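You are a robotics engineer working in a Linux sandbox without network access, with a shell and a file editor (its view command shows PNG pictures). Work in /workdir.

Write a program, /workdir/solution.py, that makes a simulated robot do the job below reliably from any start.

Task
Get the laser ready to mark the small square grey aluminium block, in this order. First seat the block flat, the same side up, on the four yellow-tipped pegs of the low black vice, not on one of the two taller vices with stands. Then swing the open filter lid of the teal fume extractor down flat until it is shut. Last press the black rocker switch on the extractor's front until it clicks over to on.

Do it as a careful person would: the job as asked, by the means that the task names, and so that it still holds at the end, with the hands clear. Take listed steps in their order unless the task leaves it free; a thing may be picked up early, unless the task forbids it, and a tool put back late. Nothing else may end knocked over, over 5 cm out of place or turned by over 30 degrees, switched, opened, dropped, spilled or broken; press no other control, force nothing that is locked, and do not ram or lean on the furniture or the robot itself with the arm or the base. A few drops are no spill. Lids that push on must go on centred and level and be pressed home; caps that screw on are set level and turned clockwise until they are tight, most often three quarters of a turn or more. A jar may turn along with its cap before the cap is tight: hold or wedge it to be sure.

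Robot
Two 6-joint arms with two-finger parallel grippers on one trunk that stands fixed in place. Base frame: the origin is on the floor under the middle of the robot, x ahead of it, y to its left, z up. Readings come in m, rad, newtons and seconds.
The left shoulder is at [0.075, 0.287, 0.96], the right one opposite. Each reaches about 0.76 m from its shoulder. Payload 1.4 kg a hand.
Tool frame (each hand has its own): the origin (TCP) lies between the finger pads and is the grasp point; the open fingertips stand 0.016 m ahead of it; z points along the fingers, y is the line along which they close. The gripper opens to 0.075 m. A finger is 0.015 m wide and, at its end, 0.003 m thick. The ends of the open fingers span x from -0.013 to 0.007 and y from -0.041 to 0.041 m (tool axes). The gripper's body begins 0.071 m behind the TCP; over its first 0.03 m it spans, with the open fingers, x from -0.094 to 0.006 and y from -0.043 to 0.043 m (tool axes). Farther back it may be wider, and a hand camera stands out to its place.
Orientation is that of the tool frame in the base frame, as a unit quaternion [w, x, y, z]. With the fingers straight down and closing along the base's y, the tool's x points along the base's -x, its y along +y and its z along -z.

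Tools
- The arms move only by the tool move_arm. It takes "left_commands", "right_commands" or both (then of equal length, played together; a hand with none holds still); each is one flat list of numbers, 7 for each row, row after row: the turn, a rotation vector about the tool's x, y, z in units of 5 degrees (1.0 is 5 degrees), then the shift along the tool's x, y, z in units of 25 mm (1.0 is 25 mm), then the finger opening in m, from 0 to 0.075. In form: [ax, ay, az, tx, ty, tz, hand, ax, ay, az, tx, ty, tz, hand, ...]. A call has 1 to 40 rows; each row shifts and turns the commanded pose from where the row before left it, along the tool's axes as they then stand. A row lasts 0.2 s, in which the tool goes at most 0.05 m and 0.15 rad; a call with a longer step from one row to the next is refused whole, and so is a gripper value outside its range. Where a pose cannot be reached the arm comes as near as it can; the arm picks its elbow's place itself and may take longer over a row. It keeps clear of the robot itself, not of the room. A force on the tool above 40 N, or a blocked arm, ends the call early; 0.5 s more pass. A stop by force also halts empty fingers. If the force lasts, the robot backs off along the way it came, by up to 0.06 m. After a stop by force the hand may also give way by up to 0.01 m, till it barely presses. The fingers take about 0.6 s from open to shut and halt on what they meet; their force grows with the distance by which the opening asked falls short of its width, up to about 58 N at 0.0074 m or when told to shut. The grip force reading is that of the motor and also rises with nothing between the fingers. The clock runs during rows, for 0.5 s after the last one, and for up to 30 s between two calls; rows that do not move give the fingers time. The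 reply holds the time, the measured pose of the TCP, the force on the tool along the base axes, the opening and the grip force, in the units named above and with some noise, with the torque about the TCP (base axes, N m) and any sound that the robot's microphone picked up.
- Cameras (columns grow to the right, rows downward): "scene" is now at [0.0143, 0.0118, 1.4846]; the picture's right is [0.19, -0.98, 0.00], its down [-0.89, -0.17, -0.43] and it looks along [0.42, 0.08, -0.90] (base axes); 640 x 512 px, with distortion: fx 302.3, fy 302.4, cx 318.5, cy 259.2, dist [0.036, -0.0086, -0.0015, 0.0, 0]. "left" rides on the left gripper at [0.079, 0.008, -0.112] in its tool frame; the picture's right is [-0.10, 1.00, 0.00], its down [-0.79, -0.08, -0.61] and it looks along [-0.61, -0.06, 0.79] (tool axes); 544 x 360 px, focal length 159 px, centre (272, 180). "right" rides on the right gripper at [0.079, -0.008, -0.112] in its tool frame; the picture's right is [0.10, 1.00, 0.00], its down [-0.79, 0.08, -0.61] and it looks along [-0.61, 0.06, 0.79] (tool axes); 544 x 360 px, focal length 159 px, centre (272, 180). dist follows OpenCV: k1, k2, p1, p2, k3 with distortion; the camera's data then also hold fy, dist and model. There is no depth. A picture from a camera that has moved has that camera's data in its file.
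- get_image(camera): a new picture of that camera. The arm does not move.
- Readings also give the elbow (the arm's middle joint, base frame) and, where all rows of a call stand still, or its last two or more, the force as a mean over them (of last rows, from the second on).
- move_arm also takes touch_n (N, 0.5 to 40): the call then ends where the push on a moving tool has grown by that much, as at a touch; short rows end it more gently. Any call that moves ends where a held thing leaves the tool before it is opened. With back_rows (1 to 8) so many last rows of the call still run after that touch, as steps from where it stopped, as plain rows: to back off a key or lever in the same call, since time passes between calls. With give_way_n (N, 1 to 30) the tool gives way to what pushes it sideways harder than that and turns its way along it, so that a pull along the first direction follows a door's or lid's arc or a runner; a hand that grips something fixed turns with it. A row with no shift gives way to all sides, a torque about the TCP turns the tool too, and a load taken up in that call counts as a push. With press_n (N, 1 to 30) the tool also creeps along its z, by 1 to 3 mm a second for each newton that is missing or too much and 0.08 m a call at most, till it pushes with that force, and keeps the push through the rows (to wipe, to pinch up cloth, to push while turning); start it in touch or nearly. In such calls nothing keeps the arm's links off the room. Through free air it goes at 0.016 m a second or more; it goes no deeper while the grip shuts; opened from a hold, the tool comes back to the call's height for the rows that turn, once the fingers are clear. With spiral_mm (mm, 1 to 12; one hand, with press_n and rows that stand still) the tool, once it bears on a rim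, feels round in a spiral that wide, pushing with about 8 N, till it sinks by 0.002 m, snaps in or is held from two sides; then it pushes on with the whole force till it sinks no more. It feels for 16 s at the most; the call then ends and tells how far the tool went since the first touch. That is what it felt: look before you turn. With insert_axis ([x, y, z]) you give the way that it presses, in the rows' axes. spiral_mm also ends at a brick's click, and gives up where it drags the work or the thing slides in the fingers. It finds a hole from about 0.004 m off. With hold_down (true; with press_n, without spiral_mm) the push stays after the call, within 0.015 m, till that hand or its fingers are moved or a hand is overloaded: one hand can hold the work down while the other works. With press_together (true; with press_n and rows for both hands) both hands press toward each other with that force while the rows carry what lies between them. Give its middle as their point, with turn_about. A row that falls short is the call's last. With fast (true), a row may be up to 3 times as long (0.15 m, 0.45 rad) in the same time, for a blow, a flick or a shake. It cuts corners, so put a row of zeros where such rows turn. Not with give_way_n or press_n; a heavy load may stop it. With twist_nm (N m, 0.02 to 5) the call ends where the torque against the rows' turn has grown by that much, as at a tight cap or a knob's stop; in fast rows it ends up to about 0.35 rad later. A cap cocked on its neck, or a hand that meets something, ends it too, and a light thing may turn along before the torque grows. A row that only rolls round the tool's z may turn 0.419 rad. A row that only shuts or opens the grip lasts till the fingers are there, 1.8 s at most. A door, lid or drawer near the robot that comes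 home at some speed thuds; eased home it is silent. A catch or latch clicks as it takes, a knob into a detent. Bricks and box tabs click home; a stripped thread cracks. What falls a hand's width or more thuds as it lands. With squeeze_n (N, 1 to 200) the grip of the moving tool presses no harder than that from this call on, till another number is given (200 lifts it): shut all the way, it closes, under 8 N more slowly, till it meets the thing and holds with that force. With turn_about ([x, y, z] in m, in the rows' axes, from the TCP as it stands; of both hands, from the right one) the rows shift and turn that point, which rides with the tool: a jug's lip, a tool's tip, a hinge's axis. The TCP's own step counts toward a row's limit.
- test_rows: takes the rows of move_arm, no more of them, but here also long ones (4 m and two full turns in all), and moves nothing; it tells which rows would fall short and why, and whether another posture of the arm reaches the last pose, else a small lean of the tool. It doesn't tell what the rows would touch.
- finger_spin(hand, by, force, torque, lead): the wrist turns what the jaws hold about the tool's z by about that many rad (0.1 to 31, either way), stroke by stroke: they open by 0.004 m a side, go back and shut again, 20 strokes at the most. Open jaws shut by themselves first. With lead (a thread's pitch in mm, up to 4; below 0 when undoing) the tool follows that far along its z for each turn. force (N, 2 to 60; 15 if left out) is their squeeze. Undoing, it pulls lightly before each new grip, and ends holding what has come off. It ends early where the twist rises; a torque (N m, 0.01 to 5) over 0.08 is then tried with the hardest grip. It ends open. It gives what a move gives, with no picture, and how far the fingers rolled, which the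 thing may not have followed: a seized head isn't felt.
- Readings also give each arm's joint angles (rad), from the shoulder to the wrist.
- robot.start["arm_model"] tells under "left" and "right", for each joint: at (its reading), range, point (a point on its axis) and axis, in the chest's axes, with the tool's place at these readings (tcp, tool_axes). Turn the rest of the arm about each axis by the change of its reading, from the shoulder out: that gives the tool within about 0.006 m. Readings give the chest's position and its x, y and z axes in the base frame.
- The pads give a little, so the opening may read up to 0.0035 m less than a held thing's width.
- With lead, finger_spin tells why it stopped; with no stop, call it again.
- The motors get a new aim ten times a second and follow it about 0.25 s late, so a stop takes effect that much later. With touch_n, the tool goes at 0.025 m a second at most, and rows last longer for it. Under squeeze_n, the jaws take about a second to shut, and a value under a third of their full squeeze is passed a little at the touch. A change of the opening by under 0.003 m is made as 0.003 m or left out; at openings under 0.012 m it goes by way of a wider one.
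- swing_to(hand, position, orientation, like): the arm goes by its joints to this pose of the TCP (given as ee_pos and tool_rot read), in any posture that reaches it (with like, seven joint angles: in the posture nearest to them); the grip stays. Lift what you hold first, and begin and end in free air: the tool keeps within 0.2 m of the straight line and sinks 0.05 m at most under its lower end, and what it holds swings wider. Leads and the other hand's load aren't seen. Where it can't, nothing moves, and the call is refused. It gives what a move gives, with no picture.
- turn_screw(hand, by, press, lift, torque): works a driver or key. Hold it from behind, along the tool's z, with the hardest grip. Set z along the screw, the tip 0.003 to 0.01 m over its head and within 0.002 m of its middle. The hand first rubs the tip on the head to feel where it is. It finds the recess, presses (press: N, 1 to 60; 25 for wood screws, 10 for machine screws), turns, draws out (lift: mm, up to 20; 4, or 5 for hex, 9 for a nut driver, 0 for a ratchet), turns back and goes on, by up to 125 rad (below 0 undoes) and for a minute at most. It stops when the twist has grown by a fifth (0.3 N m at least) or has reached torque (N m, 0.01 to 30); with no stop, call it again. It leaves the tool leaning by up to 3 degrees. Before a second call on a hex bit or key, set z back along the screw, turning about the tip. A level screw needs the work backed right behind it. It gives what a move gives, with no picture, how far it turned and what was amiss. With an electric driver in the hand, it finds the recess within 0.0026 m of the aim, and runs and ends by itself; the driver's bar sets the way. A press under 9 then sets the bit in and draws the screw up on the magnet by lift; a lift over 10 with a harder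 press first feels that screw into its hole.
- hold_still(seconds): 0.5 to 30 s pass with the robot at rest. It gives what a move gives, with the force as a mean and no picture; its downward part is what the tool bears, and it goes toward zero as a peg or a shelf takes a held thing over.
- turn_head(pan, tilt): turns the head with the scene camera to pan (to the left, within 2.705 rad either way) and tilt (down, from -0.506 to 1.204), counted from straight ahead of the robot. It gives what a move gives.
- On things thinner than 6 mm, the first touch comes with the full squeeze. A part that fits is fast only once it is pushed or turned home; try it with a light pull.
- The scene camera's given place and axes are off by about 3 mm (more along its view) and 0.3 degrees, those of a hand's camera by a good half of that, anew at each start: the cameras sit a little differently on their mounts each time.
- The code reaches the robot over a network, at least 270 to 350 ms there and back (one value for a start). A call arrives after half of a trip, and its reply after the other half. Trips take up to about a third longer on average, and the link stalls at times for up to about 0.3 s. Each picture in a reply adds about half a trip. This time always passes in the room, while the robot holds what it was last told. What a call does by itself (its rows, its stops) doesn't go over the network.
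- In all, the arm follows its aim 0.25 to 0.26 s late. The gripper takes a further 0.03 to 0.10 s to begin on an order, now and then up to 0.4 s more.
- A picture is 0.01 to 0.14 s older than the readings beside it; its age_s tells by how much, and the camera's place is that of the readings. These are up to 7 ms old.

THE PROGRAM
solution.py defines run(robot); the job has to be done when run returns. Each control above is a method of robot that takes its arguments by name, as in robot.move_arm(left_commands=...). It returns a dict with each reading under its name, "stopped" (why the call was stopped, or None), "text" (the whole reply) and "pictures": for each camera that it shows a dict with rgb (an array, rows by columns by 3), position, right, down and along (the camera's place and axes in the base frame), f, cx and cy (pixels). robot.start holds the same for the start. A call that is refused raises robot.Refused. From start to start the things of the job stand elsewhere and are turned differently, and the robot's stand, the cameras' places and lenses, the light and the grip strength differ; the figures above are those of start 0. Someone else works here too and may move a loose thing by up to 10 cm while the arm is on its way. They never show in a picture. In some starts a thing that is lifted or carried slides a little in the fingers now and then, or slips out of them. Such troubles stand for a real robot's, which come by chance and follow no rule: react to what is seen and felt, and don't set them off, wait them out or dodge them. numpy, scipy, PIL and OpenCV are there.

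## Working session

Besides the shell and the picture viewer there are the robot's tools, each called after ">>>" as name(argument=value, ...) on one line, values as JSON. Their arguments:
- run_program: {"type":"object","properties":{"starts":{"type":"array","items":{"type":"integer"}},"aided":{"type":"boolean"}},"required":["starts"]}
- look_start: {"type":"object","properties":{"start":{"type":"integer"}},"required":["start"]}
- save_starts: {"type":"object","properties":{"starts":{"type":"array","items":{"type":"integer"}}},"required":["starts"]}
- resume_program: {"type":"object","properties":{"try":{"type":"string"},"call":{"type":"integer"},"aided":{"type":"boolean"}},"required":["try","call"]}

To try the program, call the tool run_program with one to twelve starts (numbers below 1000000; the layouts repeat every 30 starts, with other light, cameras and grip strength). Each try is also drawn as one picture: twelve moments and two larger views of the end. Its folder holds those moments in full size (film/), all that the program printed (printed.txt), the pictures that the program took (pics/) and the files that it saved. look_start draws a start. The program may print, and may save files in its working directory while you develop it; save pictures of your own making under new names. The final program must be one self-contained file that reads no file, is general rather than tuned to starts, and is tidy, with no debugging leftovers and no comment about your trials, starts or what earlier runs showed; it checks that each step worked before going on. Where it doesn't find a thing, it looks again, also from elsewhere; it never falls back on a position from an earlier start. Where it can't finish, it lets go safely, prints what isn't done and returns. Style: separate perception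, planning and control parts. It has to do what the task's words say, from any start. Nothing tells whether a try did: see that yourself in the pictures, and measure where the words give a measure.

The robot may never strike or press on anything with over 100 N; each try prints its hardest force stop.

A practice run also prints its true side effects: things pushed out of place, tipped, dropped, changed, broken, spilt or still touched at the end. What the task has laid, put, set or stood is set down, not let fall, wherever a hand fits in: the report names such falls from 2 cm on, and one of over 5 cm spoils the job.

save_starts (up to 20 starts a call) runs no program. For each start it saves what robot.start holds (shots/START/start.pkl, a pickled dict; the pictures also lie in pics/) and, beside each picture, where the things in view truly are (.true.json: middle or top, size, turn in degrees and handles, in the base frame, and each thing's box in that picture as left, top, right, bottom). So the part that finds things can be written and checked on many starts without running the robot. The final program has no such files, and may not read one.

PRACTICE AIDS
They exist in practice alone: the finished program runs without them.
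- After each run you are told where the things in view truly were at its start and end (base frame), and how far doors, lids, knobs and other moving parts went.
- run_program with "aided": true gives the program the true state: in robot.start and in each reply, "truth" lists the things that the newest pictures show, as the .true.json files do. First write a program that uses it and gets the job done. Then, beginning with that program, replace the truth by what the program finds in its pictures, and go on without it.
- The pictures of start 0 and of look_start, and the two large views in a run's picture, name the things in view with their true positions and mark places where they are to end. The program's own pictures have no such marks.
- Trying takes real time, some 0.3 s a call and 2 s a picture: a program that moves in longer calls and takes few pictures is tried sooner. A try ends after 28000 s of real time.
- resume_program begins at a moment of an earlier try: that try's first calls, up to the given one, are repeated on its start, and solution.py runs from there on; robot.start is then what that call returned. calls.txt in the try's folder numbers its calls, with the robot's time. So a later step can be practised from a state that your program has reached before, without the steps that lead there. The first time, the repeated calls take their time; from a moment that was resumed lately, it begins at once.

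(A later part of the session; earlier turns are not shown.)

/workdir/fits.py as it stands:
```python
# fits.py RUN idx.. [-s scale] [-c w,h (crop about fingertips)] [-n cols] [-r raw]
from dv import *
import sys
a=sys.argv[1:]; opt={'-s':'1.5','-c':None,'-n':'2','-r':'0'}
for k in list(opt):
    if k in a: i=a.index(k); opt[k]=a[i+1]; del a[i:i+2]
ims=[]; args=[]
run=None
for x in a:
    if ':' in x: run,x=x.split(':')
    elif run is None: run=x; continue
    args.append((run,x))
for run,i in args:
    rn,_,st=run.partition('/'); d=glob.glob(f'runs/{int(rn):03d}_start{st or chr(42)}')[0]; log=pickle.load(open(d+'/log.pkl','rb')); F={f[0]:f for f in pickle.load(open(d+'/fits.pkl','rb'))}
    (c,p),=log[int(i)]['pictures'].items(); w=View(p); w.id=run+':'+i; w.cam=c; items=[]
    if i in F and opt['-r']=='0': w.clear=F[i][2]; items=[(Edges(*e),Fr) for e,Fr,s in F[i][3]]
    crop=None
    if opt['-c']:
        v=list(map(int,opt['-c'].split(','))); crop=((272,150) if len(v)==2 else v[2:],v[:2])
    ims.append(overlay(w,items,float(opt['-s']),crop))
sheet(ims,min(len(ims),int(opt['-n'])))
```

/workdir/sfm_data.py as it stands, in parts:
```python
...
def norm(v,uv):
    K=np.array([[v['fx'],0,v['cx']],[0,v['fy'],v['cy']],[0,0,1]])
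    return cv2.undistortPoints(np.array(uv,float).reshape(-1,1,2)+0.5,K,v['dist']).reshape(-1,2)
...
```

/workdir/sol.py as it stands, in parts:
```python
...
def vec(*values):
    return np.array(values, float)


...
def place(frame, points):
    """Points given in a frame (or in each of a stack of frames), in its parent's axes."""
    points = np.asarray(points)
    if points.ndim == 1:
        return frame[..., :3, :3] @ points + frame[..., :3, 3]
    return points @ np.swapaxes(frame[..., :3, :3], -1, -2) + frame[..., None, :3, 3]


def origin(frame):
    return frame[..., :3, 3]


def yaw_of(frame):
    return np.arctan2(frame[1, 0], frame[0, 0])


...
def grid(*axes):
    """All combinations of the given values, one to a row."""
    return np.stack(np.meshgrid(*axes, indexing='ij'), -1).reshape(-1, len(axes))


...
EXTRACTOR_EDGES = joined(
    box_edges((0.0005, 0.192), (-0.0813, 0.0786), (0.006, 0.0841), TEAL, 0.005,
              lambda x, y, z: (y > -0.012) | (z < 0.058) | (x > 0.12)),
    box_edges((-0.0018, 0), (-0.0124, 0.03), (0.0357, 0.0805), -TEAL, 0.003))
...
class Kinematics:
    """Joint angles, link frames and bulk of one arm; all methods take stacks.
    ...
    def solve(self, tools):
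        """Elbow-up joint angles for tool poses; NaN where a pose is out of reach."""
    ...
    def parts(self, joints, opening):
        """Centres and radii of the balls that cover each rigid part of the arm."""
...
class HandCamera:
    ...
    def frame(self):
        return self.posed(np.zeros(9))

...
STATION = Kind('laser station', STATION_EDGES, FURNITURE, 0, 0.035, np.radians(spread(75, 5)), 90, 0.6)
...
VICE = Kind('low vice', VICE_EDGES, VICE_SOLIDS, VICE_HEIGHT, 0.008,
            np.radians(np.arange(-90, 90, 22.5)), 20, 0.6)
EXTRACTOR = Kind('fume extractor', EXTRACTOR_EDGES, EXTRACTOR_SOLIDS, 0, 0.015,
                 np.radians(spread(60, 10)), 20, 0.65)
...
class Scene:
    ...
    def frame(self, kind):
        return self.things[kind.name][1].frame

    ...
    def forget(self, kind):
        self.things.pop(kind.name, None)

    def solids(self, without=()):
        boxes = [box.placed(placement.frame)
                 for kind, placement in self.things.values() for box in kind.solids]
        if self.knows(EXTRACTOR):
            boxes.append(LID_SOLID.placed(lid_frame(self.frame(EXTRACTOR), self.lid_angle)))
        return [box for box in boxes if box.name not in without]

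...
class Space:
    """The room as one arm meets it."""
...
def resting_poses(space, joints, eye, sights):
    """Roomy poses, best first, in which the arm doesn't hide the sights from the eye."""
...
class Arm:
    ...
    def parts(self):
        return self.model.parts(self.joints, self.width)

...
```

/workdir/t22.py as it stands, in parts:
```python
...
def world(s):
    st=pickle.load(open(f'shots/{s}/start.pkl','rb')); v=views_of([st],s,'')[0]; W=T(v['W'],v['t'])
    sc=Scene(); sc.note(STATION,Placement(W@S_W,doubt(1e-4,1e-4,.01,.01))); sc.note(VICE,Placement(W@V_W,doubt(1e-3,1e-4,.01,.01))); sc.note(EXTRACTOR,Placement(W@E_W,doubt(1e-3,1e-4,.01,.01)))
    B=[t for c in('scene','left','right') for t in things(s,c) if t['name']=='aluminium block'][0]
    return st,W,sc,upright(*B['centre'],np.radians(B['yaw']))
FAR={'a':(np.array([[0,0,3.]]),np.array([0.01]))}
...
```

```bash
cd /workdir; for s in 2 14; do echo "=== $s"; sed -n '/-> shut_lid/,$p' runs/017_start$s/dev.txt | cut -c1-140; done; echo; cut -c1-150 runs/017_start28/dev.txt | head -60
```

```text
=== 2
-> shut_lid cpu 3.9
     push cost 1010.3 yaw -41 pitch 80 roll 11
     push cost 94.4 yaw -33 pitch 86 roll 19
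     push cost 4.5 yaw 10 pitch 78 roll -13
     push cost 3.8 yaw 10 pitch 77 roll -19
-> seek cpu 6.1
-> inspect cpu 6.1
     route 2 room [66.5 33.9]
   9 r rows 14 tool [ 538.7 -157.1 1011.6] lag [-4.6 -0.6  2.1] [-0.1  0.6 -0.5] F [-4.6, -2.6, -1.7] w 75.0/0N
  10 PIC hand oriented True sup [0.85 0.89] len [117.  33.] corr [4.8 5.7 4. ] [-1.7 -0.5 -2.7]
       ok  fume extractor q 0.87 sup 0.87 len 30 at [ 589.8 -160.3  750. ] yaw -5.1 tilt 0.0 | off [10.8  2.7] 
<- inspect True
       lid seen 80.0 [80.0]
     push cost 3.6 yaw 15 pitch 76 roll -25
     push cost 3.1 yaw 14 pitch 75 roll -24
     route 3 room [44.4  0.7]
  11 r rows 30 tool [ 520.  -273.4  895.6] lag [-2.6  1.3 -1.3] [-0.1  0.4  0.5] F [-1.7, 1.0, 1.3] w 0.0/42N
  12 PIC hand oriented True sup [0.83 0.7 ] len [110.  81.] corr [ 1.4 -5.4 -0. ] [-0.   0.3  1.2]
       ok  fume extractor q 0.76 sup 0.76 len 80 at [ 591.3 -162.9  749.9] yaw -5.8 tilt 0.0 | off [12.3  0.1] 
  20 r crept 8 calls to [ 550.8 -269.7  889.2] miss [ 0.5  0.6 -0.7] [ 0.1  0.1 -0.2] F [-1.7, -0.7, 2.2]
  21 PIC hand oriented True sup [0.78 0.8 ] len [101.  90.] corr [ 1.6 -1.4  0. ] [ 0.1 -0.  -0.1]
  27 r crept 6 calls to [ 578.8 -261.8  881.7] miss [-0.7 -0.3  0.3] [ 0.3  0.  -0. ] F [-2.8, -0.2, 1.5]
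-> swing_lid cpu 9.8
  28 r push [0] tipE [ 13.3 -82.  128.2] aim off [ 0.3  3.6 -3.7] F [-3.1, -1.5, 1.5] 
  29 r push [0] tipE [ 12.3 -70.  126.5] aim off [ 0.4  3.3 -2.9] F [-3.4, -1.6, 1.6] 
  30 r push [0] tipE [ 11.6 -57.6 122.8] aim off [ 0.7  3.2 -2.6] F [-3.5, -0.8, 1.1] 
  31 r push [0] tipE [ 11.4 -45.1 114.7] aim off [ 1.1  1.6 -1.7] F [-2.7, -0.1, 0.7] 
  32 r push [0] tipE [ 10.7 -35.2 104.2] aim off [ 2.1  1.2 -1.9] F [-3.1, -1.6, 2.6] 
  33 r push [0] tipE [ 12.9 -30.8  97.9] aim off [ 0.5  2.  -4. ] F [-2.9, -1.4, 2.9] 
  34 r rows 8 tool [ 529.3 -214.4  858.5] lag [-0.8  1.  -6.9] [-0.4  1.   0.1] F [3.0, 2.2, -2.0] w 0.0/42N
  35 PIC hand oriented True sup [0.88 0.65] len [187.  96.] corr [ 1.3  5.2 -1.7] [-0.3  0.3  0. ]
       ok  fume extractor q 0.66 sup 0.66 len 96 at [ 591.  -163.   749.7] yaw -5.6 tilt 0.0 | off [12. -0.] 
       lid seen 2.0 [4.3]
     push cost 8.2 yaw -19 pitch 24 roll 12
     route None room [36.3 11.2]
     route 2 room [36.3 11.2]
  36 r rows 16 tool [ 569.7 -182.2  917.8] lag [-0.3 -0.7  2.9] [-0.5 -0.1 -0.1] F [-6.8, -2.5, -1.0] w 0.0/42N
  37 PIC hand oriented True sup [0.83 0.97] len [78. 46.] corr [3.2 0.1 0.6] [-0.5 -0.8 -0. ]
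       ok  fume extractor q 0.97 sup 0.97 len 45 at [ 591.2 -162.2  749.6] yaw -5.8 tilt 0.0 | off [12.2  0.8] 
  44 r crept 7 calls to [ 581.6 -184.4  887.5] miss [ 0.5 -0.7  0.4] [ 0.3 -0.1  0.2] F [-2.0, 0.4, 1.3]
  45 PIC hand oriented True sup [0.95 0.97] len [57. 51.] corr [-0.8  2.2  0.1] [ 0.2  0.2 -0.2]
  52 r crept 7 calls to [ 593.3 -188.5  860.1] miss [ 1.4 -0.2 -0.8] [-0.2  0.1 -0.1] F [6.9, 1.5, 0.9]
-> swing_lid cpu 13.4
  53 r push [0] tipE [ 13.4 -27.8  92.2] aim off [-1.3 -1.  -9.6] F [5.6, 1.8, 4.6] 
  54 r push [-2.] tipE [ 13.9 -28.6  93. ] aim off [ -7.7  -0.9 -18.8] F [0.8, 0.5, 4.3] 
  55 r push [-4.3] tipE [ 13.4 -26.6  91.8] aim off [-15.5  -2.2 -28.5] F [1.8, 0.7, 7.0] 
  56 r push [-7.1] tipE [ 12.6 -26.2  90.9] aim off [-24.2  -3.9 -39.8] F [-1.0, -0.5, 7.6] 
   !! 57 move_arm None ['heard: click']
  57 r push [-10.2] tipE [ 12.  -25.8  87.3] aim off [-34.6  -6.5 -50.4] F [0.8, 0.2, 10.9] 
  58 r rows 12 tool [ 570.6 -178.6  898.7] lag [ 0.3 -0.6 -7.6] [-0.1  0.6 -0. ] F [9.8, 1.5, 0.1] w 0.0/42N
  59 PIC hand oriented True sup [0.83 0.98] len [71. 46.] corr [-0.2 -1.6  0.1] [-0.1 -0.3 -0. ]
       ok  fume extractor q 0.98 sup 0.98 len 46 at [ 590.7 -161.3  749.6] yaw -5.7 tilt 0.0 | off [11.7  1.7] 
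       lid seen 5.0 [-0.0]
-> switch_on cpu 13.6
     push cost 4.8 yaw -6 pitch 71 roll 95
     push cost 4.7 yaw -6 pitch 71 roll 90
     push cost 4.7 yaw -6 pitch 71 roll 90
     route None room [11.3 15.3]
     route 3 room [11.3 15.3]
  60 r rows 23 tool [ 506.3 -151.4  836.7] lag [1.3 0.1 1.6] [-0.3 -0.3 -0. ] F [0.8, 1.2, 3.1] w 0.0/42N
  61 PIC hand oriented True sup [0.66 0.91] len [48. 31.] corr [-2.2  0.2  4. ] [-0.6  1.7 -0.7]
       ok  fume extractor q 0.91 sup 0.91 len 32 at [ 590.7 -160.7  749.6] yaw -5.6 tilt 0.0 | off [11.7  2.3] 
  68 r crept 7 calls to [ 533.2 -153.9  825.5] miss [-0.4  0.  -0.8] [ 0.1  0.2 -0.1] F [-2.7, -0.6, 1.7]
  69 PIC hand oriented True sup [0.95 0.92] len [20. 21.] corr [-0.2  1.2 -0.1] [ 0.3  0.1 -0.2]
  76 r crept 7 calls to [ 561.4 -156.8  815.6] miss [-0.5  0.3 -0.4] [-0.  0.  0.] F [-3.2, -0.4, 2.7]
-> press_rocker cpu 17.8
  77 r push [1.5] tipE [-11.3  -0.5  57.6] aim off [ 6.3 -3.2  5.7] F [-3.8, 0.3, 1.5] 
  78 r push [1.5] tipE [-11.    0.   57.6] aim off [ 5.8 -2.9  8.1] F [-1.6, 0.3, -0.3] 
  79 r push [1.5] tipE [-11.    0.   57.6] aim off [ 5.3 -2.9 10.2] F [-1.3, 1.1, -1.5] 
  80 r push [1.5] tipE [-11.5  -0.2  58.5] aim off [ 5.2 -2.9 11.1] F [-0.9, 0.0, -0.3] 
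  81 r push [1.5] tipE [-11.8   0.8  58.5] aim off [ 4.8 -2.9 12.4] F [1.6, 1.0, -2.8] 
  82 r push [1.5] tipE [-11.5  -0.2  59.9] aim off [ 4.3 -3.  13.4] F [1.4, 0.7, -3.5] 
  83 r push [3.  0.6] tipE [-11.8   0.9  63.2] aim off [10.1 -4.9 23.3] F [-0.7, 0.4, -4.0] 
  84 r push [4.  1.2] tipE [-11.7   1.   63.7] aim off [14.2 -6.2 32.3] F [-2.3, 0.0, -4.2] 
   !! 85 move_arm None ['heard: click']
  85 r push [5.  1.8] tipE [-3.2  0.  82.5] aim off [ 9.9 -6.5 24.7] F [-0.4, 2.0, -2.7] 
  86 r rows 9 tool [ 515.6 -151.1  847. ] lag [ 0.4  0.4 -6.5] [ 0.9 -0.1 -0.5] F [2.3, -1.2, -3.7] w 0.0/42N
     route 2 room [12.1 70. ]
  87 r rows 25 tool [ 335.6 -249.7  997.5] lag [-0.4  1.9 -2.7] [0.4 0.4 0.1] F [0.9, 1.0, -0.7] w 0.0/42N
END cpu 18.3
=== 14
-> shut_lid cpu 3.8
     push cost inf yaw -45 pitch 0 roll -120
     push cost inf yaw -45 pitch 0 roll -120
     push cost 34.5 yaw -32 pitch 53 roll 37
     push cost 8.4 yaw -18 pitch 39 roll -41
-> seek cpu 5.2
-> inspect cpu 5.2
     route 1 room [59.5 34.2]
   9 r rows 13 tool [ 270.5 -419.3 1009.5] lag [0.4 0.8 0.8] [-0.3  0.5 -0.5] F [1.0, -0.1, 2.9] w 74.9/0N
  10 PIC hand oriented True sup [0.87 0.91] len [116.  40.] corr [ 4.   1.7 -3. ] [ 1.1 -0.5  0.7]
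       ok  fume extractor q 0.90 sup 0.90 len 37 at [ 299.9 -455.3  750. ] yaw -49.8 tilt 0.0 | off [ 4.9 -1.3] 
<- inspect True
       lid seen 72.0 [80.0]
     push cost 16.3 yaw -31 pitch 48 roll 30
     push cost 4.7 yaw -12 pitch 37 roll -36
     route 3 room [37.2  1.1]
  11 r rows 16 tool [ 216.8 -481.4  942.4] lag [ 0.3 -0.3  2.6] [0.3 0.4 0.1] F [1.8, 0.9, 0.5] w 0.0/46N
  12 PIC hand oriented True sup [0.88 0.72] len [113.  89.] corr [-1.7  0.8 -0.8] [-0.   0.1  0.3]
       ok  fume extractor q 0.76 sup 0.76 len 89 at [ 299.1 -455.7  749.9] yaw -50.2 tilt 0.0 | off [ 4.1 -1.7] 
  19 r crept 7 calls to [ 225.1 -496.1  916.1] miss [-0.4  0.1 -0.1] [-0.   0.  -0.1] F [-0.3, 0.8, 2.5]
  20 PIC hand oriented True sup [0.83 0.77] len [107. 104.] corr [0.5 0.4 0.3] [-0.1  0.2 -0.1]
  27 r crept 7 calls to [ 234.9 -511.3  892.2] miss [ 1.8 -0.2  0.4] [ 0.2 -0.4 -0. ] F [-2.2, 1.9, -0.1]
-> swing_lid cpu 7.3
  28 r push [0] tipE [ 11.  -70.9 125.8] aim off [-0.5  1.9 -3.1] F [-1.9, 0.4, 1.2] 
  29 r push [0] tipE [  8.6 -59.4 120. ] aim off [ 2.7  0.1 -0.2] F [-2.7, 0.4, -0.1] 
  30 r push [0] tipE [ 10.1 -46.9 114.1] aim off [ 3.  -0.2  1. ] F [-1.3, 0.1, 0.2] 
  31 r rows 8 tool [ 241.2 -454.7  920.9] lag [-2.9  0.5 -3.6] [-0.3  0.6 -0.4] F [-0.6, -1.5, -2.3] w 0.0/46N
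  32 PIC hand oriented True sup [0.85 0.83] len [132.  88.] corr [-0.5 -1.4  0.1] [ 0.1 -0.4 -0. ]
       ok  fume extractor q 0.84 sup 0.84 len 88 at [ 298.9 -455.8  749.9] yaw -50.0 tilt 0.0 | off [ 3.9 -1.8] 
       lid seen 39.0 [35.1]
     push cost 3.9 yaw -25 pitch 36 roll 20
     push cost 2.9 yaw -28 pitch 24 roll -17
     route 2 room [16.9 -4.2]
  33 r rows 13 tool [ 248.3 -455.5  931.2] lag [-2.1  0.4 -2.8] [ 0.4  0.2 -0.5] F [-0.1, 0.2, -2.1] w 0.0/46N
  34 PIC hand oriented True sup [0.9  0.94] len [83. 55.] corr [ 2.   0.6 -0.4] [ 0.2  0.2 -0.1]
       ok  fume extractor q 0.94 sup 0.94 len 55 at [ 299.5 -456.1  749.9] yaw -50.2 tilt 0.0 | off [ 4.5 -2.1] 
  40 r crept 6 calls to [ 256.8 -473.1  909.8] miss [-0.3 -0.1 -0.4] [0.2 0.1 0.2] F [1.6, 0.9, 2.7]
  41 PIC hand oriented True sup [0.9  0.92] len [77. 64.] corr [ 0.7  0.3 -0.2] [ 0.1 -0.1  0.1]
  47 r crept 6 calls to [ 263.1 -489.7  885.5] miss [-0.1 -0.3  0.1] [-0.1 -0.3 -0.1] F [0.3, 1.1, 0.6]
-> swing_lid cpu 9.2
  48 r push [0] tipE [ 13.  -43.7 113.3] aim off [-1.5  1.8 -3.4] F [0.1, -1.0, 1.0] 
  49 r push [0] tipE [ 11.1 -35.  103.4] aim off [-0.7  0.9 -3.7] F [-1.2, -1.2, 1.2] 
  50 r push [0] tipE [ 11.8 -31.2  95.9] aim off [-0.9  1.9 -3.1] F [-0.8, -1.1, 2.8] 
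  51 r rows 8 tool [ 265.4 -443.   903.6] lag [-2.  -0.1 -3.6] [ 0.4  0.6 -0.4] F [0.2, -2.1, -1.2] w 0.0/46N
  52 PIC hand oriented True sup [0.87 0.96] len [70. 45.] corr [-0.2 -0.8  0.2] [-0.1 -0.1 -0. ]
       ok  fume extractor q 0.96 sup 0.96 len 45 at [ 299.8 -455.7  749.9] yaw -50.1 tilt 0.0 | off [ 4.8 -1.7] 
       lid seen 11.0 [7.6]
     push cost 6.0 yaw -17 pitch 23 roll 9
     route 1 room [7.5 9.5]
  53 r rows 5 tool [ 267.3 -458.5  923.9] lag [-1.1 -0.1  0. ] [ 0.1 -0.3  0.4] F [-3.4, 3.3, -3.2] w 0.0/46N
  54 PIC hand oriented True sup [0.84 0.97] len [78. 48.] corr [-0.   0.2  0.3] [-0.1  0.  -0.1]
       ok  fume extractor q 0.97 sup 0.97 len 48 at [ 299.9 -456.2  749.9] yaw -50.5 tilt 0.0 | off [ 4.9 -2.2] 
  61 r crept 7 calls to [ 273.9 -469.4  896.2] miss [0.8 0.1 0.3] [ 0.1 -0.2 -0.1] F [0.4, 0.2, 0.5]
  62 PIC hand oriented True sup [0.84 0.98] len [64. 62.] corr [ 0.1  0.7 -0.5] [ 0.2  0.1 -0.1]
  68 r crept 6 calls to [ 279.4 -479.6  868.6] miss [ 0.6  0.4 -0.3] [-0.1  0.  -0.1] F [0.5, 0.5, 1.5]
-> swing_lid cpu 10.3
  69 r push [0] tipE [ 12.6 -29.7  90.9] aim off [-0.1  2.6 -5.2] F [-0.7, -0.5, 2.8] 
  70 r push [0] tipE [ 12.9 -29.2  90.6] aim off [ 0.7  3.8 -6.6] F [-1.8, -0.8, 6.1] 
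  71 r push [-2.] tipE [ 12.7 -29.   90. ] aim off [ -2.8   7.9 -10. ] F [-2.6, -0.2, 7.1] 
  72 r push [-4.3] tipE [ 11.9 -28.6  89.5] aim off [ -6.9  12.7 -14.5] F [-1.0, -0.8, 8.8] 
   !! 73 move_arm None ['heard: click']
  73 r push [-7.1] tipE [ 12.1 -28.3  87.4] aim off [-12.   17.5 -17. ] F [-0.6, 1.2, 8.3] 
  74 r rows 9 tool [ 269.9 -455.7  902.7] lag [-1.9  0.5 -4.3] [ 0.3  0.7 -0.3] F [-0.7, -0.3, -3.4] w 0.0/46N
  75 PIC hand oriented True sup [0.81 0.98] len [76. 48.] corr [-0.4 -0.4  0.2] [-0.  -0.2  0. ]
       ok  fume extractor q 0.98 sup 0.98 len 48 at [ 299.8 -455.8  749.8] yaw -50.4 tilt 0.0 | off [ 4.8 -1.8] 
       lid seen 6.0 [-0.0]
-> switch_on cpu 10.5
     push cost inf yaw -45 pitch 0 roll -120
     push cost 22.9 yaw 2 pitch 34 roll 90
     push cost 22.9 yaw 2 pitch 34 roll 90
     route 3 room [13.3 10.8]
  76 r rows 15 tool [ 259.8 -415.2  874.6] lag [-0.4 -1.3  1.3] [ 0.1 -0.2 -0.1] F [0.3, 0.3, 2.0] w 0.0/46N
  77 PIC hand oriented False sup [0.46 0.9 ] len [41.  9.] corr [0. 0. 0.] [0. 0. 0.]
       ok  fume extractor q 0.90 sup 0.90 len 9 at [ 299.7 -455.7  749.8] yaw -50.4 tilt 0.0 | off [ 4.7 -1.7] 
  84 r crept 7 calls to [ 272.2 -426.1  848.5] miss [-0.4  0.  -0.3] [0.2 0.  0.1] F [0.9, 0.6, 2.1]
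  85 PIC hand oriented False sup [0.13 0.84] len [29.  5.] corr [0. 0. 0.] [0. 0. 0.]
  91 r crept 6 calls to [ 284.6 -437.7  823.7] miss [-1.2  0.8 -1.2] [ 0.4 -0.1  0.1] F [-0.7, 1.7, 1.9]
-> press_rocker cpu 11.7
  92 r push [1.5] tipE [-10.3   0.6  60.8] aim off [ 5.9 -6.1  6.5] F [-3.0, 2.2, -0.9] 
  93 r push [1.5] tipE [-10.4   0.2  60.7] aim off [ 5.9 -5.8  6.8] F [-1.1, 2.2, 0.1] 
  94 r push [3.  0.6] tipE [-9.5 -0.  61.9] aim off [ 12.6 -13.   15.3] F [-0.4, 3.3, -3.3] 
  95 r push [4.  1.2] tipE [-8.8  0.5 62.7] aim off [ 17.3 -18.1  21.9] F [-3.2, 1.9, -3.5] 
   !! 96 move_arm None ['heard: click']
  96 r push [5.  1.8] tipE [-1.   1.6 70.6] aim off [ 16.1 -18.   20.4] F [-3.3, 2.5, -1.7] 
  97 r rows 10 tool [ 266.9 -421.1  878.2] lag [-1.4  0.7 -3.6] [ 0.3 -0.  -0.2] F [-0.3, -0.8, -3.1] w 0.0/46N
     route None room [13.5 66.7]
     route None room [13.5 66.7]
     route None room [13.5 44.8]
     route 2 room [13.5 44.8]
  98 r rows 20 tool [ 300.6 -439.3  998.9] lag [-1.7  0.6 -0.9] [0.5 0.1 0.7] F [-2.9, 1.0, -2.5] w 0.0/46N
END cpu 17.2

-> get_bearings cpu 0.4
-> find_station cpu 0.4
       ok  laser station q 0.78 sup 0.78 len 189 at [ 458.5 -309.4  750. ] yaw -44.9 tilt 0.0 | off [ 0.5 -1.4] yaw 0.1 next [0.46 0.38]
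     route 1 room [59.9 66.4]
   3 l rows 10 tool [ 238.6   85.  1059.8] lag [-0.9 -0.6 -0.4] [ 0.1  0.2 -0.4] F [2.1, -3.3, 3.5] w 74.9/0N
     route 3 room [27.8 60.5]
   4 r rows 16 tool [ 213.5 -389.4 1056.6] lag [-2.   1.1 -3.3] [-0.2  0.9 -0.3] F [0.5, 1.1, -0.9] w 74.9/0N
-> find_station cpu 2.2
       ok  laser station q 0.85 sup 0.85 len 295 at [ 459.8 -310.9  750. ] yaw -45.0 tilt 0.0 | off [ 1.8 -2.9] yaw -0.0 next [0.51 0.45]
-> scan cpu 3.1
   8 PIC scene oriented True sup [0.85] len [295.] corr [-0.   0.1 -0.7] [ 0.5  0.2 -0.1]
       NO  fume extractor q 0.18 sup 0.46 len 8 at [  73.9 -621.7  750. ] yaw 14.2 tilt 0.0 | off [-186.8  -58.7] next [0.16 0.15]
       ok  low vice q 0.92 sup 0.92 len 28 at [ 455.9 -211.7  838. ] yaw -45.2 tilt 0.0 | off [-0.8  0.2] yaw -0.2 next [0.8  0.79]
  10 PIC scene oriented True sup [0.83] len [268.] corr [ 0.2 -1.2 -0.8] [ 0.4  0.1 -0.2]
       NO  fume extractor q 0.47 sup 0.80 len 12 at [ 261.7 -564.9  750. ] yaw -53.4 tilt 0.0 | off [ 0.9 -1.9] next [0.21 0.18]
  12 PIC scene oriented True sup [0.87] len [300.] corr [-0.5 -0.1 -0.3] [ 0.5  0.1 -0.1]
       NO  fume extractor q 0.10 sup 0.73 len 3 at [  62.4 -607.5  750. ] yaw 11.4 tilt 0.0 | off [-198.4  -44.5] next [0.1  0.08]
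  14 PIC scene oriented True sup [0.86] len [280.] corr [ 0.4  0.1 -0.7] [ 0.4  0.2 -0.1]
       NO  fume extractor q 0.17 sup 0.34 len 10 at [ 328.3 -607.1  750. ] yaw -75.1 tilt 0.0 | off [ 67.5 -44.1] next [0.16 0.16]
  16 PIC scene oriented True sup [0.9] len [260.] corr [-0.4 -1.6 -1.3] [ 0.3  0.1 -0.2]
       ok  fume extractor q 0.68 sup 0.68 len 22 at [ 255.4 -570.1  750. ] yaw -52.3 tilt 0.0 | off [-5.3 -7.2] next [0.36 0.28]
<- scan 
-> shut_lid cpu 5.8
     push cost inf yaw -45 pitch 0 roll -120
     push cost inf yaw -45 pitch 0 roll -120
     push cost 6.6 yaw 7 pitch 73 roll -10
     push cost 5.5 yaw 6 pitch 70 roll -19
-> seek cpu 6.9
-> inspect cpu 6.9
     route 1 room [60.6 44.6]
  17 r rows 12 tool [ 241.6 -528.3 1012.3] lag [0.1 1.9 3.2] [-0.7 -0.2 -0.1] F [0.9, -0.1, 1.5] w 74.9/0N
  18 PIC hand oriented True sup [0.92 0.87] len [70. 26.] corr [ -1.1 -10.3   5.5] [-1.7 -1.4  2.4]
       ok  fume extractor q 0.88 sup 0.88 len 27 at [ 256.8 -567.6  749.9] yaw -48.0 tilt 0.0 | off [-4.  -4.7] 
<- inspect True
       lid seen None [80.0]
Traceback (most recent call last):
  File "/workdir/devhook.py", line 107, in logged
    try: run(robot)
         ~~~^^^^^^^
  File "solution.py", line 1622, in run
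    crew=Crew(robot); crew.get_bearings(); shut_lid(crew); switch_on(crew); crew.rest(*crew.arms)
                                           ~~~~~~~~^^^^^^
  File "/workdir/devhook.py", line 81, in w
    print('->',name,'cpu %.1f'%time.process_time()); r=f(*a,**k)
                                                       ~^^^^^^^^
  File "solution.py", line 1553, in shut_lid
    see_lid(crew, arm)
    ~~~~~~~^^^^^^^^^^^
  File "solution.py", line 1507, in see_lid
    raise Trouble('could not see the filter lid')
<run_path>.Trouble: could not see the filter lid
END cpu 7.1
```

```bash
cd /workdir; python fits.py 17/28:10 17/28:16 17/28:18 17/14:77 -s 1.4 -n 2
```

```text
(no output)
```

View /workdir/v/m.png

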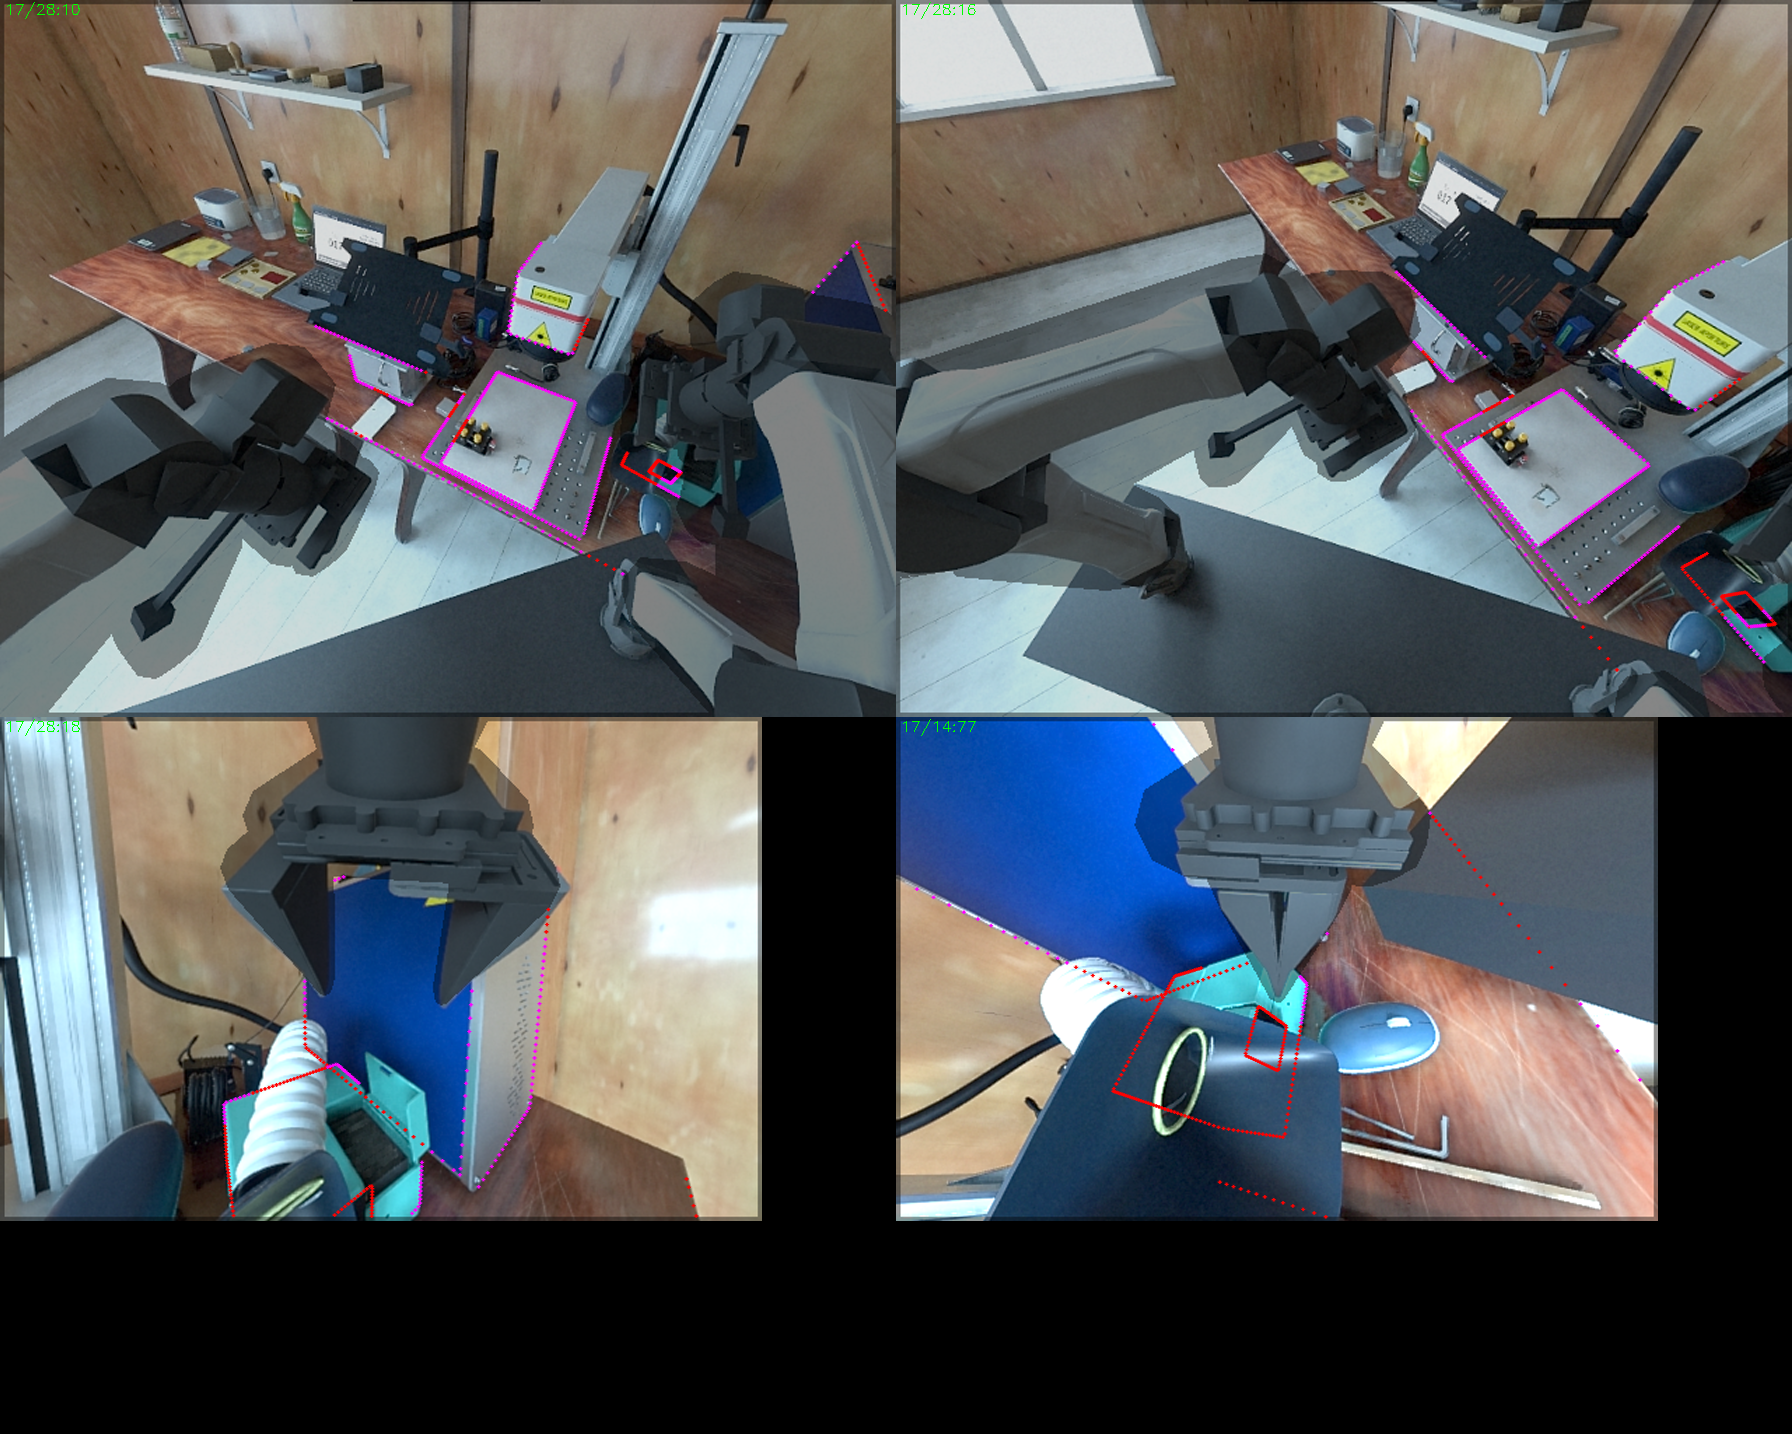

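```bash
cd /workdir; cat t22.py | head -40; cat dv.py | head -40; cat t31.py
```

```text
from dv import *
def things(s,c): return json.load(open(f'shots/{s}/pics/000_{c}.true.json'))['things']
np.set_printoptions(linewidth=220,precision=1,suppress=True)
def world(s):
    st=pickle.load(open(f'shots/{s}/start.pkl','rb')); v=views_of([st],s,'')[0]; W=T(v['W'],v['t'])
    sc=Scene(); sc.note(STATION,Placement(W@S_W,doubt(1e-4,1e-4,.01,.01))); sc.note(VICE,Placement(W@V_W,doubt(1e-3,1e-4,.01,.01))); sc.note(EXTRACTOR,Placement(W@E_W,doubt(1e-3,1e-4,.01,.01)))
    B=[t for c in('scene','left','right') for t in things(s,c) if t['name']=='aluminium block'][0]
    return st,W,sc,upright(*B['centre'],np.radians(B['yaw']))
FAR={'a':(np.array([[0,0,3.]]),np.array([0.01]))}
if __name__=='__main__':
  for s in [0,1,2,4,9,14,28,27]:
    st,W,sc,B=world(s); k=Kinematics('left',st)
    pitches=np.radians(np.arange(0,66,5)); sides=np.arange(4)[:,None]
    def cramp(frame,op): return sum(Space(k,sc.solids(),FAR,op).cramp(backed_off(grip_pose(frame,sides,pitches),w)) for w in(0,.025,.05))
    seat=sc.frame(VICE)@pose((0,0,.01))
    print('start',s,'block W',(inverse(W)@B)[:2,3]*1000,'yaw %.0f'%np.degrees(yaw_of(inverse(W)@B)))
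    print('  seat ',cramp(seat,.056).min(0).clip(0,999),cramp(seat,.056).argmin(0))
    c=np.min([cramp(B,o)+12*np.exp(-(o/2-.02)/.004) for o in(.048,.052,.058,.064)],0)
    for i in range(4):
        if np.isfinite(c[i]).any(): print('  side %4.0f'%np.degrees(wrapped(yaw_of(inverse(W)@B)+i*np.pi/2)),c[i].clip(0,999))
from viz import *
import sol
from sol import *
START=pickle.load(open('/workdir/shots/0/start.pkl','rb'))
KIN={h:Kinematics(h,START) for h in('left','right')}
DIRS=grid(*[(-1,0,1)]*3); DIRS=DIRS[DIRS.any(1)]; DIRS=DIRS/np.linalg.norm(DIRS,axis=1,keepdims=True)
def T(R,p):
    M=np.eye(4); M[:3,:3]=R; M[:3,3]=p; return M
def mkview(v):
    """View with given (erroneous) pose in base frame; .true = SfM pose in base; .world = W->base"""
    W=T(v['W'],v['t']); G=W@T(v.get('R0',v['R']),v.get('p0',v['p']))
    pic=dict(rgb=v['rgb'],position=G[:3,3],right=G[:3,0],down=G[:3,1],along=G[:3,2],f=v['fx'],fy=v['fy'],cx=v['cx'],cy=v['cy'],dist=v['dist'])
    w=View(pic); w.world=W; w.true=W@T(v['R'],v['p']); w.id=v['id']; w.cam=v['cam']; w.v=v
    w.q={h:np.delete(v['q'][h],2) for h in KIN}
    for h in KIN:
        for n,(c,r) in KIN[h].parts(w.q[h],v['op'][h]).items():
            own=h==v['cam']
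            if own and n=='camera': continue
            w.blank(place(inverse(w.frame),(c[:,None]+DIRS*(r[:,None,None]+(0.001 if own else 0.01))).reshape(-1,3)))
    return w
S_W=upright(0.492,0.156,0.75,0); E_W=upright(0.529,-0.163,0.75,np.radians(-5)); V_W=upright(0.42,0.224,0.838,0)
def overlay(w,items,s=2,crop=None,reach=3,gamma=0.75):
    """items: (edges, frame in camera axes)"""
    im=np.clip(w.rgb*0.8,0,1)**gamma*255; im=im*np.where(w.clear[...,None]>0,1,0.6); im=cv2.resize(im[...,::-1].astype(np.uint8),None,fx=s,fy=s,interpolation=cv2.INTER_CUBIC)
    for it in items:
        e,F=it[:2]
        px,out,wt=(a[0] for a in w.trace(e,F[None])); f,_,wt2,st=w.find_steps(e,F,reach)
        for p,a,b,g in zip(px,wt,st,f):
            if a>0: cv2.circle(im,tuple((((p+0.5)*s-0.5)*16).astype(int)),20,(255,0,255) if b>0.3 else (0,0,255),-1,cv2.LINE_AA,4)
    if crop is not None:
        c,sz=crop; c=(np.array(c)*s).astype(int); im=cv2.getRectSubPix(im,(int(sz[0]*s),int(sz[1]*s)),tuple(map(float,c)))
    if getattr(w,'cam','scene')!='scene': im=im[::-1,::-1].copy()
    cv2.putText(im,getattr(w,'id',''),(4,14),0,0.5,(0,255,0)); return im
from t23 import *
import sys,time
def show(ax,W):
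    a=(inverse(W)@ax)[:3,:3]; z=a[:,2]; yaw=np.arctan2(z[1],z[0]); pitch=np.arccos(-z[2]); r=turn_between(pointing(yaw,pitch),inverse(W)@ax)
    return 'y%4.0f p%3.0f r%4.0f'%tuple(np.degrees([yaw,pitch,r[2]]))
for s in map(int,sys.argv[1:]):
    st,W,sc,B=world(s); E=sc.frame(EXTRACTOR)
    for h in('right','left')[:1]:
        k=Kinematics(h,st); t=time.time()
        for angles,w in(([81,60,40],0),([45,20,0],20),([0],40)):
            legs=[]
            for a in np.radians(angles):
                sc.lid_angle=a; legs.append((Space(k,sc.solids(),yaw_of(W),FAR,0.,None),place(lid_frame(E,a),LID_GRIP+(0,0,0.01))))
            p=best_push(legs,vec(0,0,-1),w)
            print(s,h,angles,'lid %.1f'%p.cost,show(p.axes,W),'|',' | '.join(limit(k,sp,aimed(p.axes,pt,FINGERTIP),3) for sp,pt in legs[::2]) if np.isfinite(p.cost) else '')
```

```bash
cd /workdir; cat > t34.py <<'E'
from t22 import *
import sys
for s in map(int,sys.argv[1:]):
    st,W,sc,B=world(s); eye=vec(*st['pictures']['scene']['position']); S=sc.frame(STATION)
    sc.forget(VICE); E=sc.frame(EXTRACTOR); sc.forget(EXTRACTOR)
    sights=place(S,grid((-0.15,-0.05,0.05),np.arange(-0.42,0.35,0.04),(0.02,)))
    for h in('right','left'):
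        k=Kinematics(h,st); q=np.delete(vec(*st[h+'_joint angles']),2); sp=Space(k,sc.solids(),yaw_of(W),FAR,0.075,None)
        tools=resting_poses(sp,q,eye,sights); print(s,h,len(tools))
        for t in tools[:4]:
            a=k.solve(t); P=k.parts(a,0.075); c=np.concatenate([p[0] for p in P.values()]); r=np.concatenate([p[1] for p in P.values()])
            def hid(x):
                rays=(x-eye)/np.linalg.norm(x-eye,axis=1,keepdims=True); return (np.linalg.norm(np.cross((c-eye)[:,None],rays),axis=-1)<r[:,None]+0.015).any(0).mean()
            print('  ',origin(t)*1000,np.degrees(a),'hidden %.2f extractor %.2f'%(hid(sights),hid(place(E,EXTRACTOR_EDGES.points))))
E
python t34.py 28 14 0 3
```

```text
28 right 86
   [ 215.8 -390.  1060. ] [-30.  -29.6 108.3  76.3  90.   -0. ] hidden 0.17 extractor 0.78
   [ 197.8 -415.7 1060. ] [-40.  -29.6 108.3  76.3  90.    0. ] hidden 0.17 extractor 0.72
   [ 175.6 -437.9 1060. ] [-50.  -29.6 108.3  76.3  90.    0. ] hidden 0.17 extractor 0.39
   [ 175.6 -437.9 1000. ] [-50.  -33.9 124.5  64.4  90.    0. ] hidden 0.17 extractor 0.71
28 left 128
   [ 239.9   85.5 1060. ] [50.  -9.2 95.5 68.7 90.   0. ] hidden 0.00 extractor 0.00
   [ 199.9   57.5 1060. ] [60.  -9.2 95.5 68.7 90.  -0. ] hidden 0.00 extractor 0.00
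   [ 274.4  120.  1060. ] [40.  -9.2 95.5 68.7 90.  -0. ] hidden 0.00 extractor 0.00
   [ 302.4  160.  1060. ] [30.  -9.2 95.5 68.7 90.   0. ] hidden 0.00 extractor 0.00
14 right 65
   [ 335.7 -348.6 1060. ] [-10.   -9.2  95.5  68.7  90.   -0. ] hidden 0.05 extractor 0.27
   [ 323.1 -395.8 1060. ] [-20.   -9.2  95.5  68.7  90.   -0. ] hidden 0.05 extractor 0.20
   [ 276.1 -378.7 1060. ] [-20.  -19.5 103.   71.5  90.   -0. ] hidden 0.05 extractor 0.40
   [ 323.1 -395.8 1000. ] [-20.  -11.6 111.4  55.3  90.   -0. ] hidden 0.05 extractor 0.37
14 left 128
   [ 335.7  348.6 1060. ] [-10.   -9.2  95.5  68.7  90.   -0. ] hidden 0.00 extractor 0.00
   [ 340.  300. 1060.] [ 0.  -9.2 95.5 68.7 90.   0. ] hidden 0.00 extractor 0.00
   [ 323.1  395.8 1060. ] [-20.   -9.2  95.5  68.7  90.   -0. ] hidden 0.00 extractor 0.00
   [ 335.7  251.4 1060. ] [10.  -9.2 95.5 68.7 90.   0. ] hidden 0.00 extractor 0.00
0 right 127
   [ 335.5 -251.6 1060. ] [10.  -9.2 95.5 68.7 90.   0. ] hidden 0.00 extractor 0.00
   [ 275.9 -221.5 1060. ] [ 20.  -19.5 102.9  71.6  90.   -0. ] hidden 0.00 extractor 0.00
   [ 339.8 -300.2 1060. ] [ 0.  -9.2 95.5 68.7 90.   0. ] hidden 0.00 extractor 0.00
   [ 286.3 -260.3 1060. ] [ 10.  -19.5 102.9  71.6  90.    0. ] hidden 0.00 extractor 0.00
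0 left 123
   [ 322.9  395.6 1060. ] [-20.   -9.2  95.5  68.7  90.   -0. ] hidden 0.00 extractor 0.00
   [ 275.9  378.5 1060. ] [-20.  -19.5 102.9  71.6  90.   -0. ] hidden 0.00 extractor 0.00
   [ 322.9  395.6 1000. ] [-20.  -11.6 111.3  55.3  90.   -0. ] hidden 0.00 extractor 0.00
   [ 302.3  439.8 1060. ] [-30.   -9.2  95.5  68.7  90.    0. ] hidden 0.00 extractor 0.00
3 right 127
   [ 340.1 -299.9 1060. ] [ 0.  -9.2 95.5 68.7 90.   0. ] hidden 0.00 extractor 0.00
   [ 335.8 -348.5 1060. ] [-10.   -9.2  95.5  68.7  90.   -0. ] hidden 0.00 extractor 0.00
   [ 286.6 -260.  1060. ] [ 10.  -19.5 103.   71.6  90.    0. ] hidden 0.00 extractor 0.00
   [ 290.1 -299.9 1060. ] [  0.  -19.5 103.   71.6  90.    0. ] hidden 0.00 extractor 0.00
3 left 128
   [ 335.8  348.7 1060. ] [-10.   -9.2  95.5  68.7  90.   -0. ] hidden 0.00 extractor 0.00
   [ 286.6  340.  1060. ] [-10.  -19.5 103.   71.6  90.   -0. ] hidden 0.00 extractor 0.00
   [ 323.2  395.9 1060. ] [-20.   -9.2  95.5  68.7  90.   -0. ] hidden 0.00 extractor 0.00
   [ 237.4  331.4 1060. ] [-10.  -29.6 108.3  76.3  90.    0. ] hidden 0.00 extractor 0.00
```

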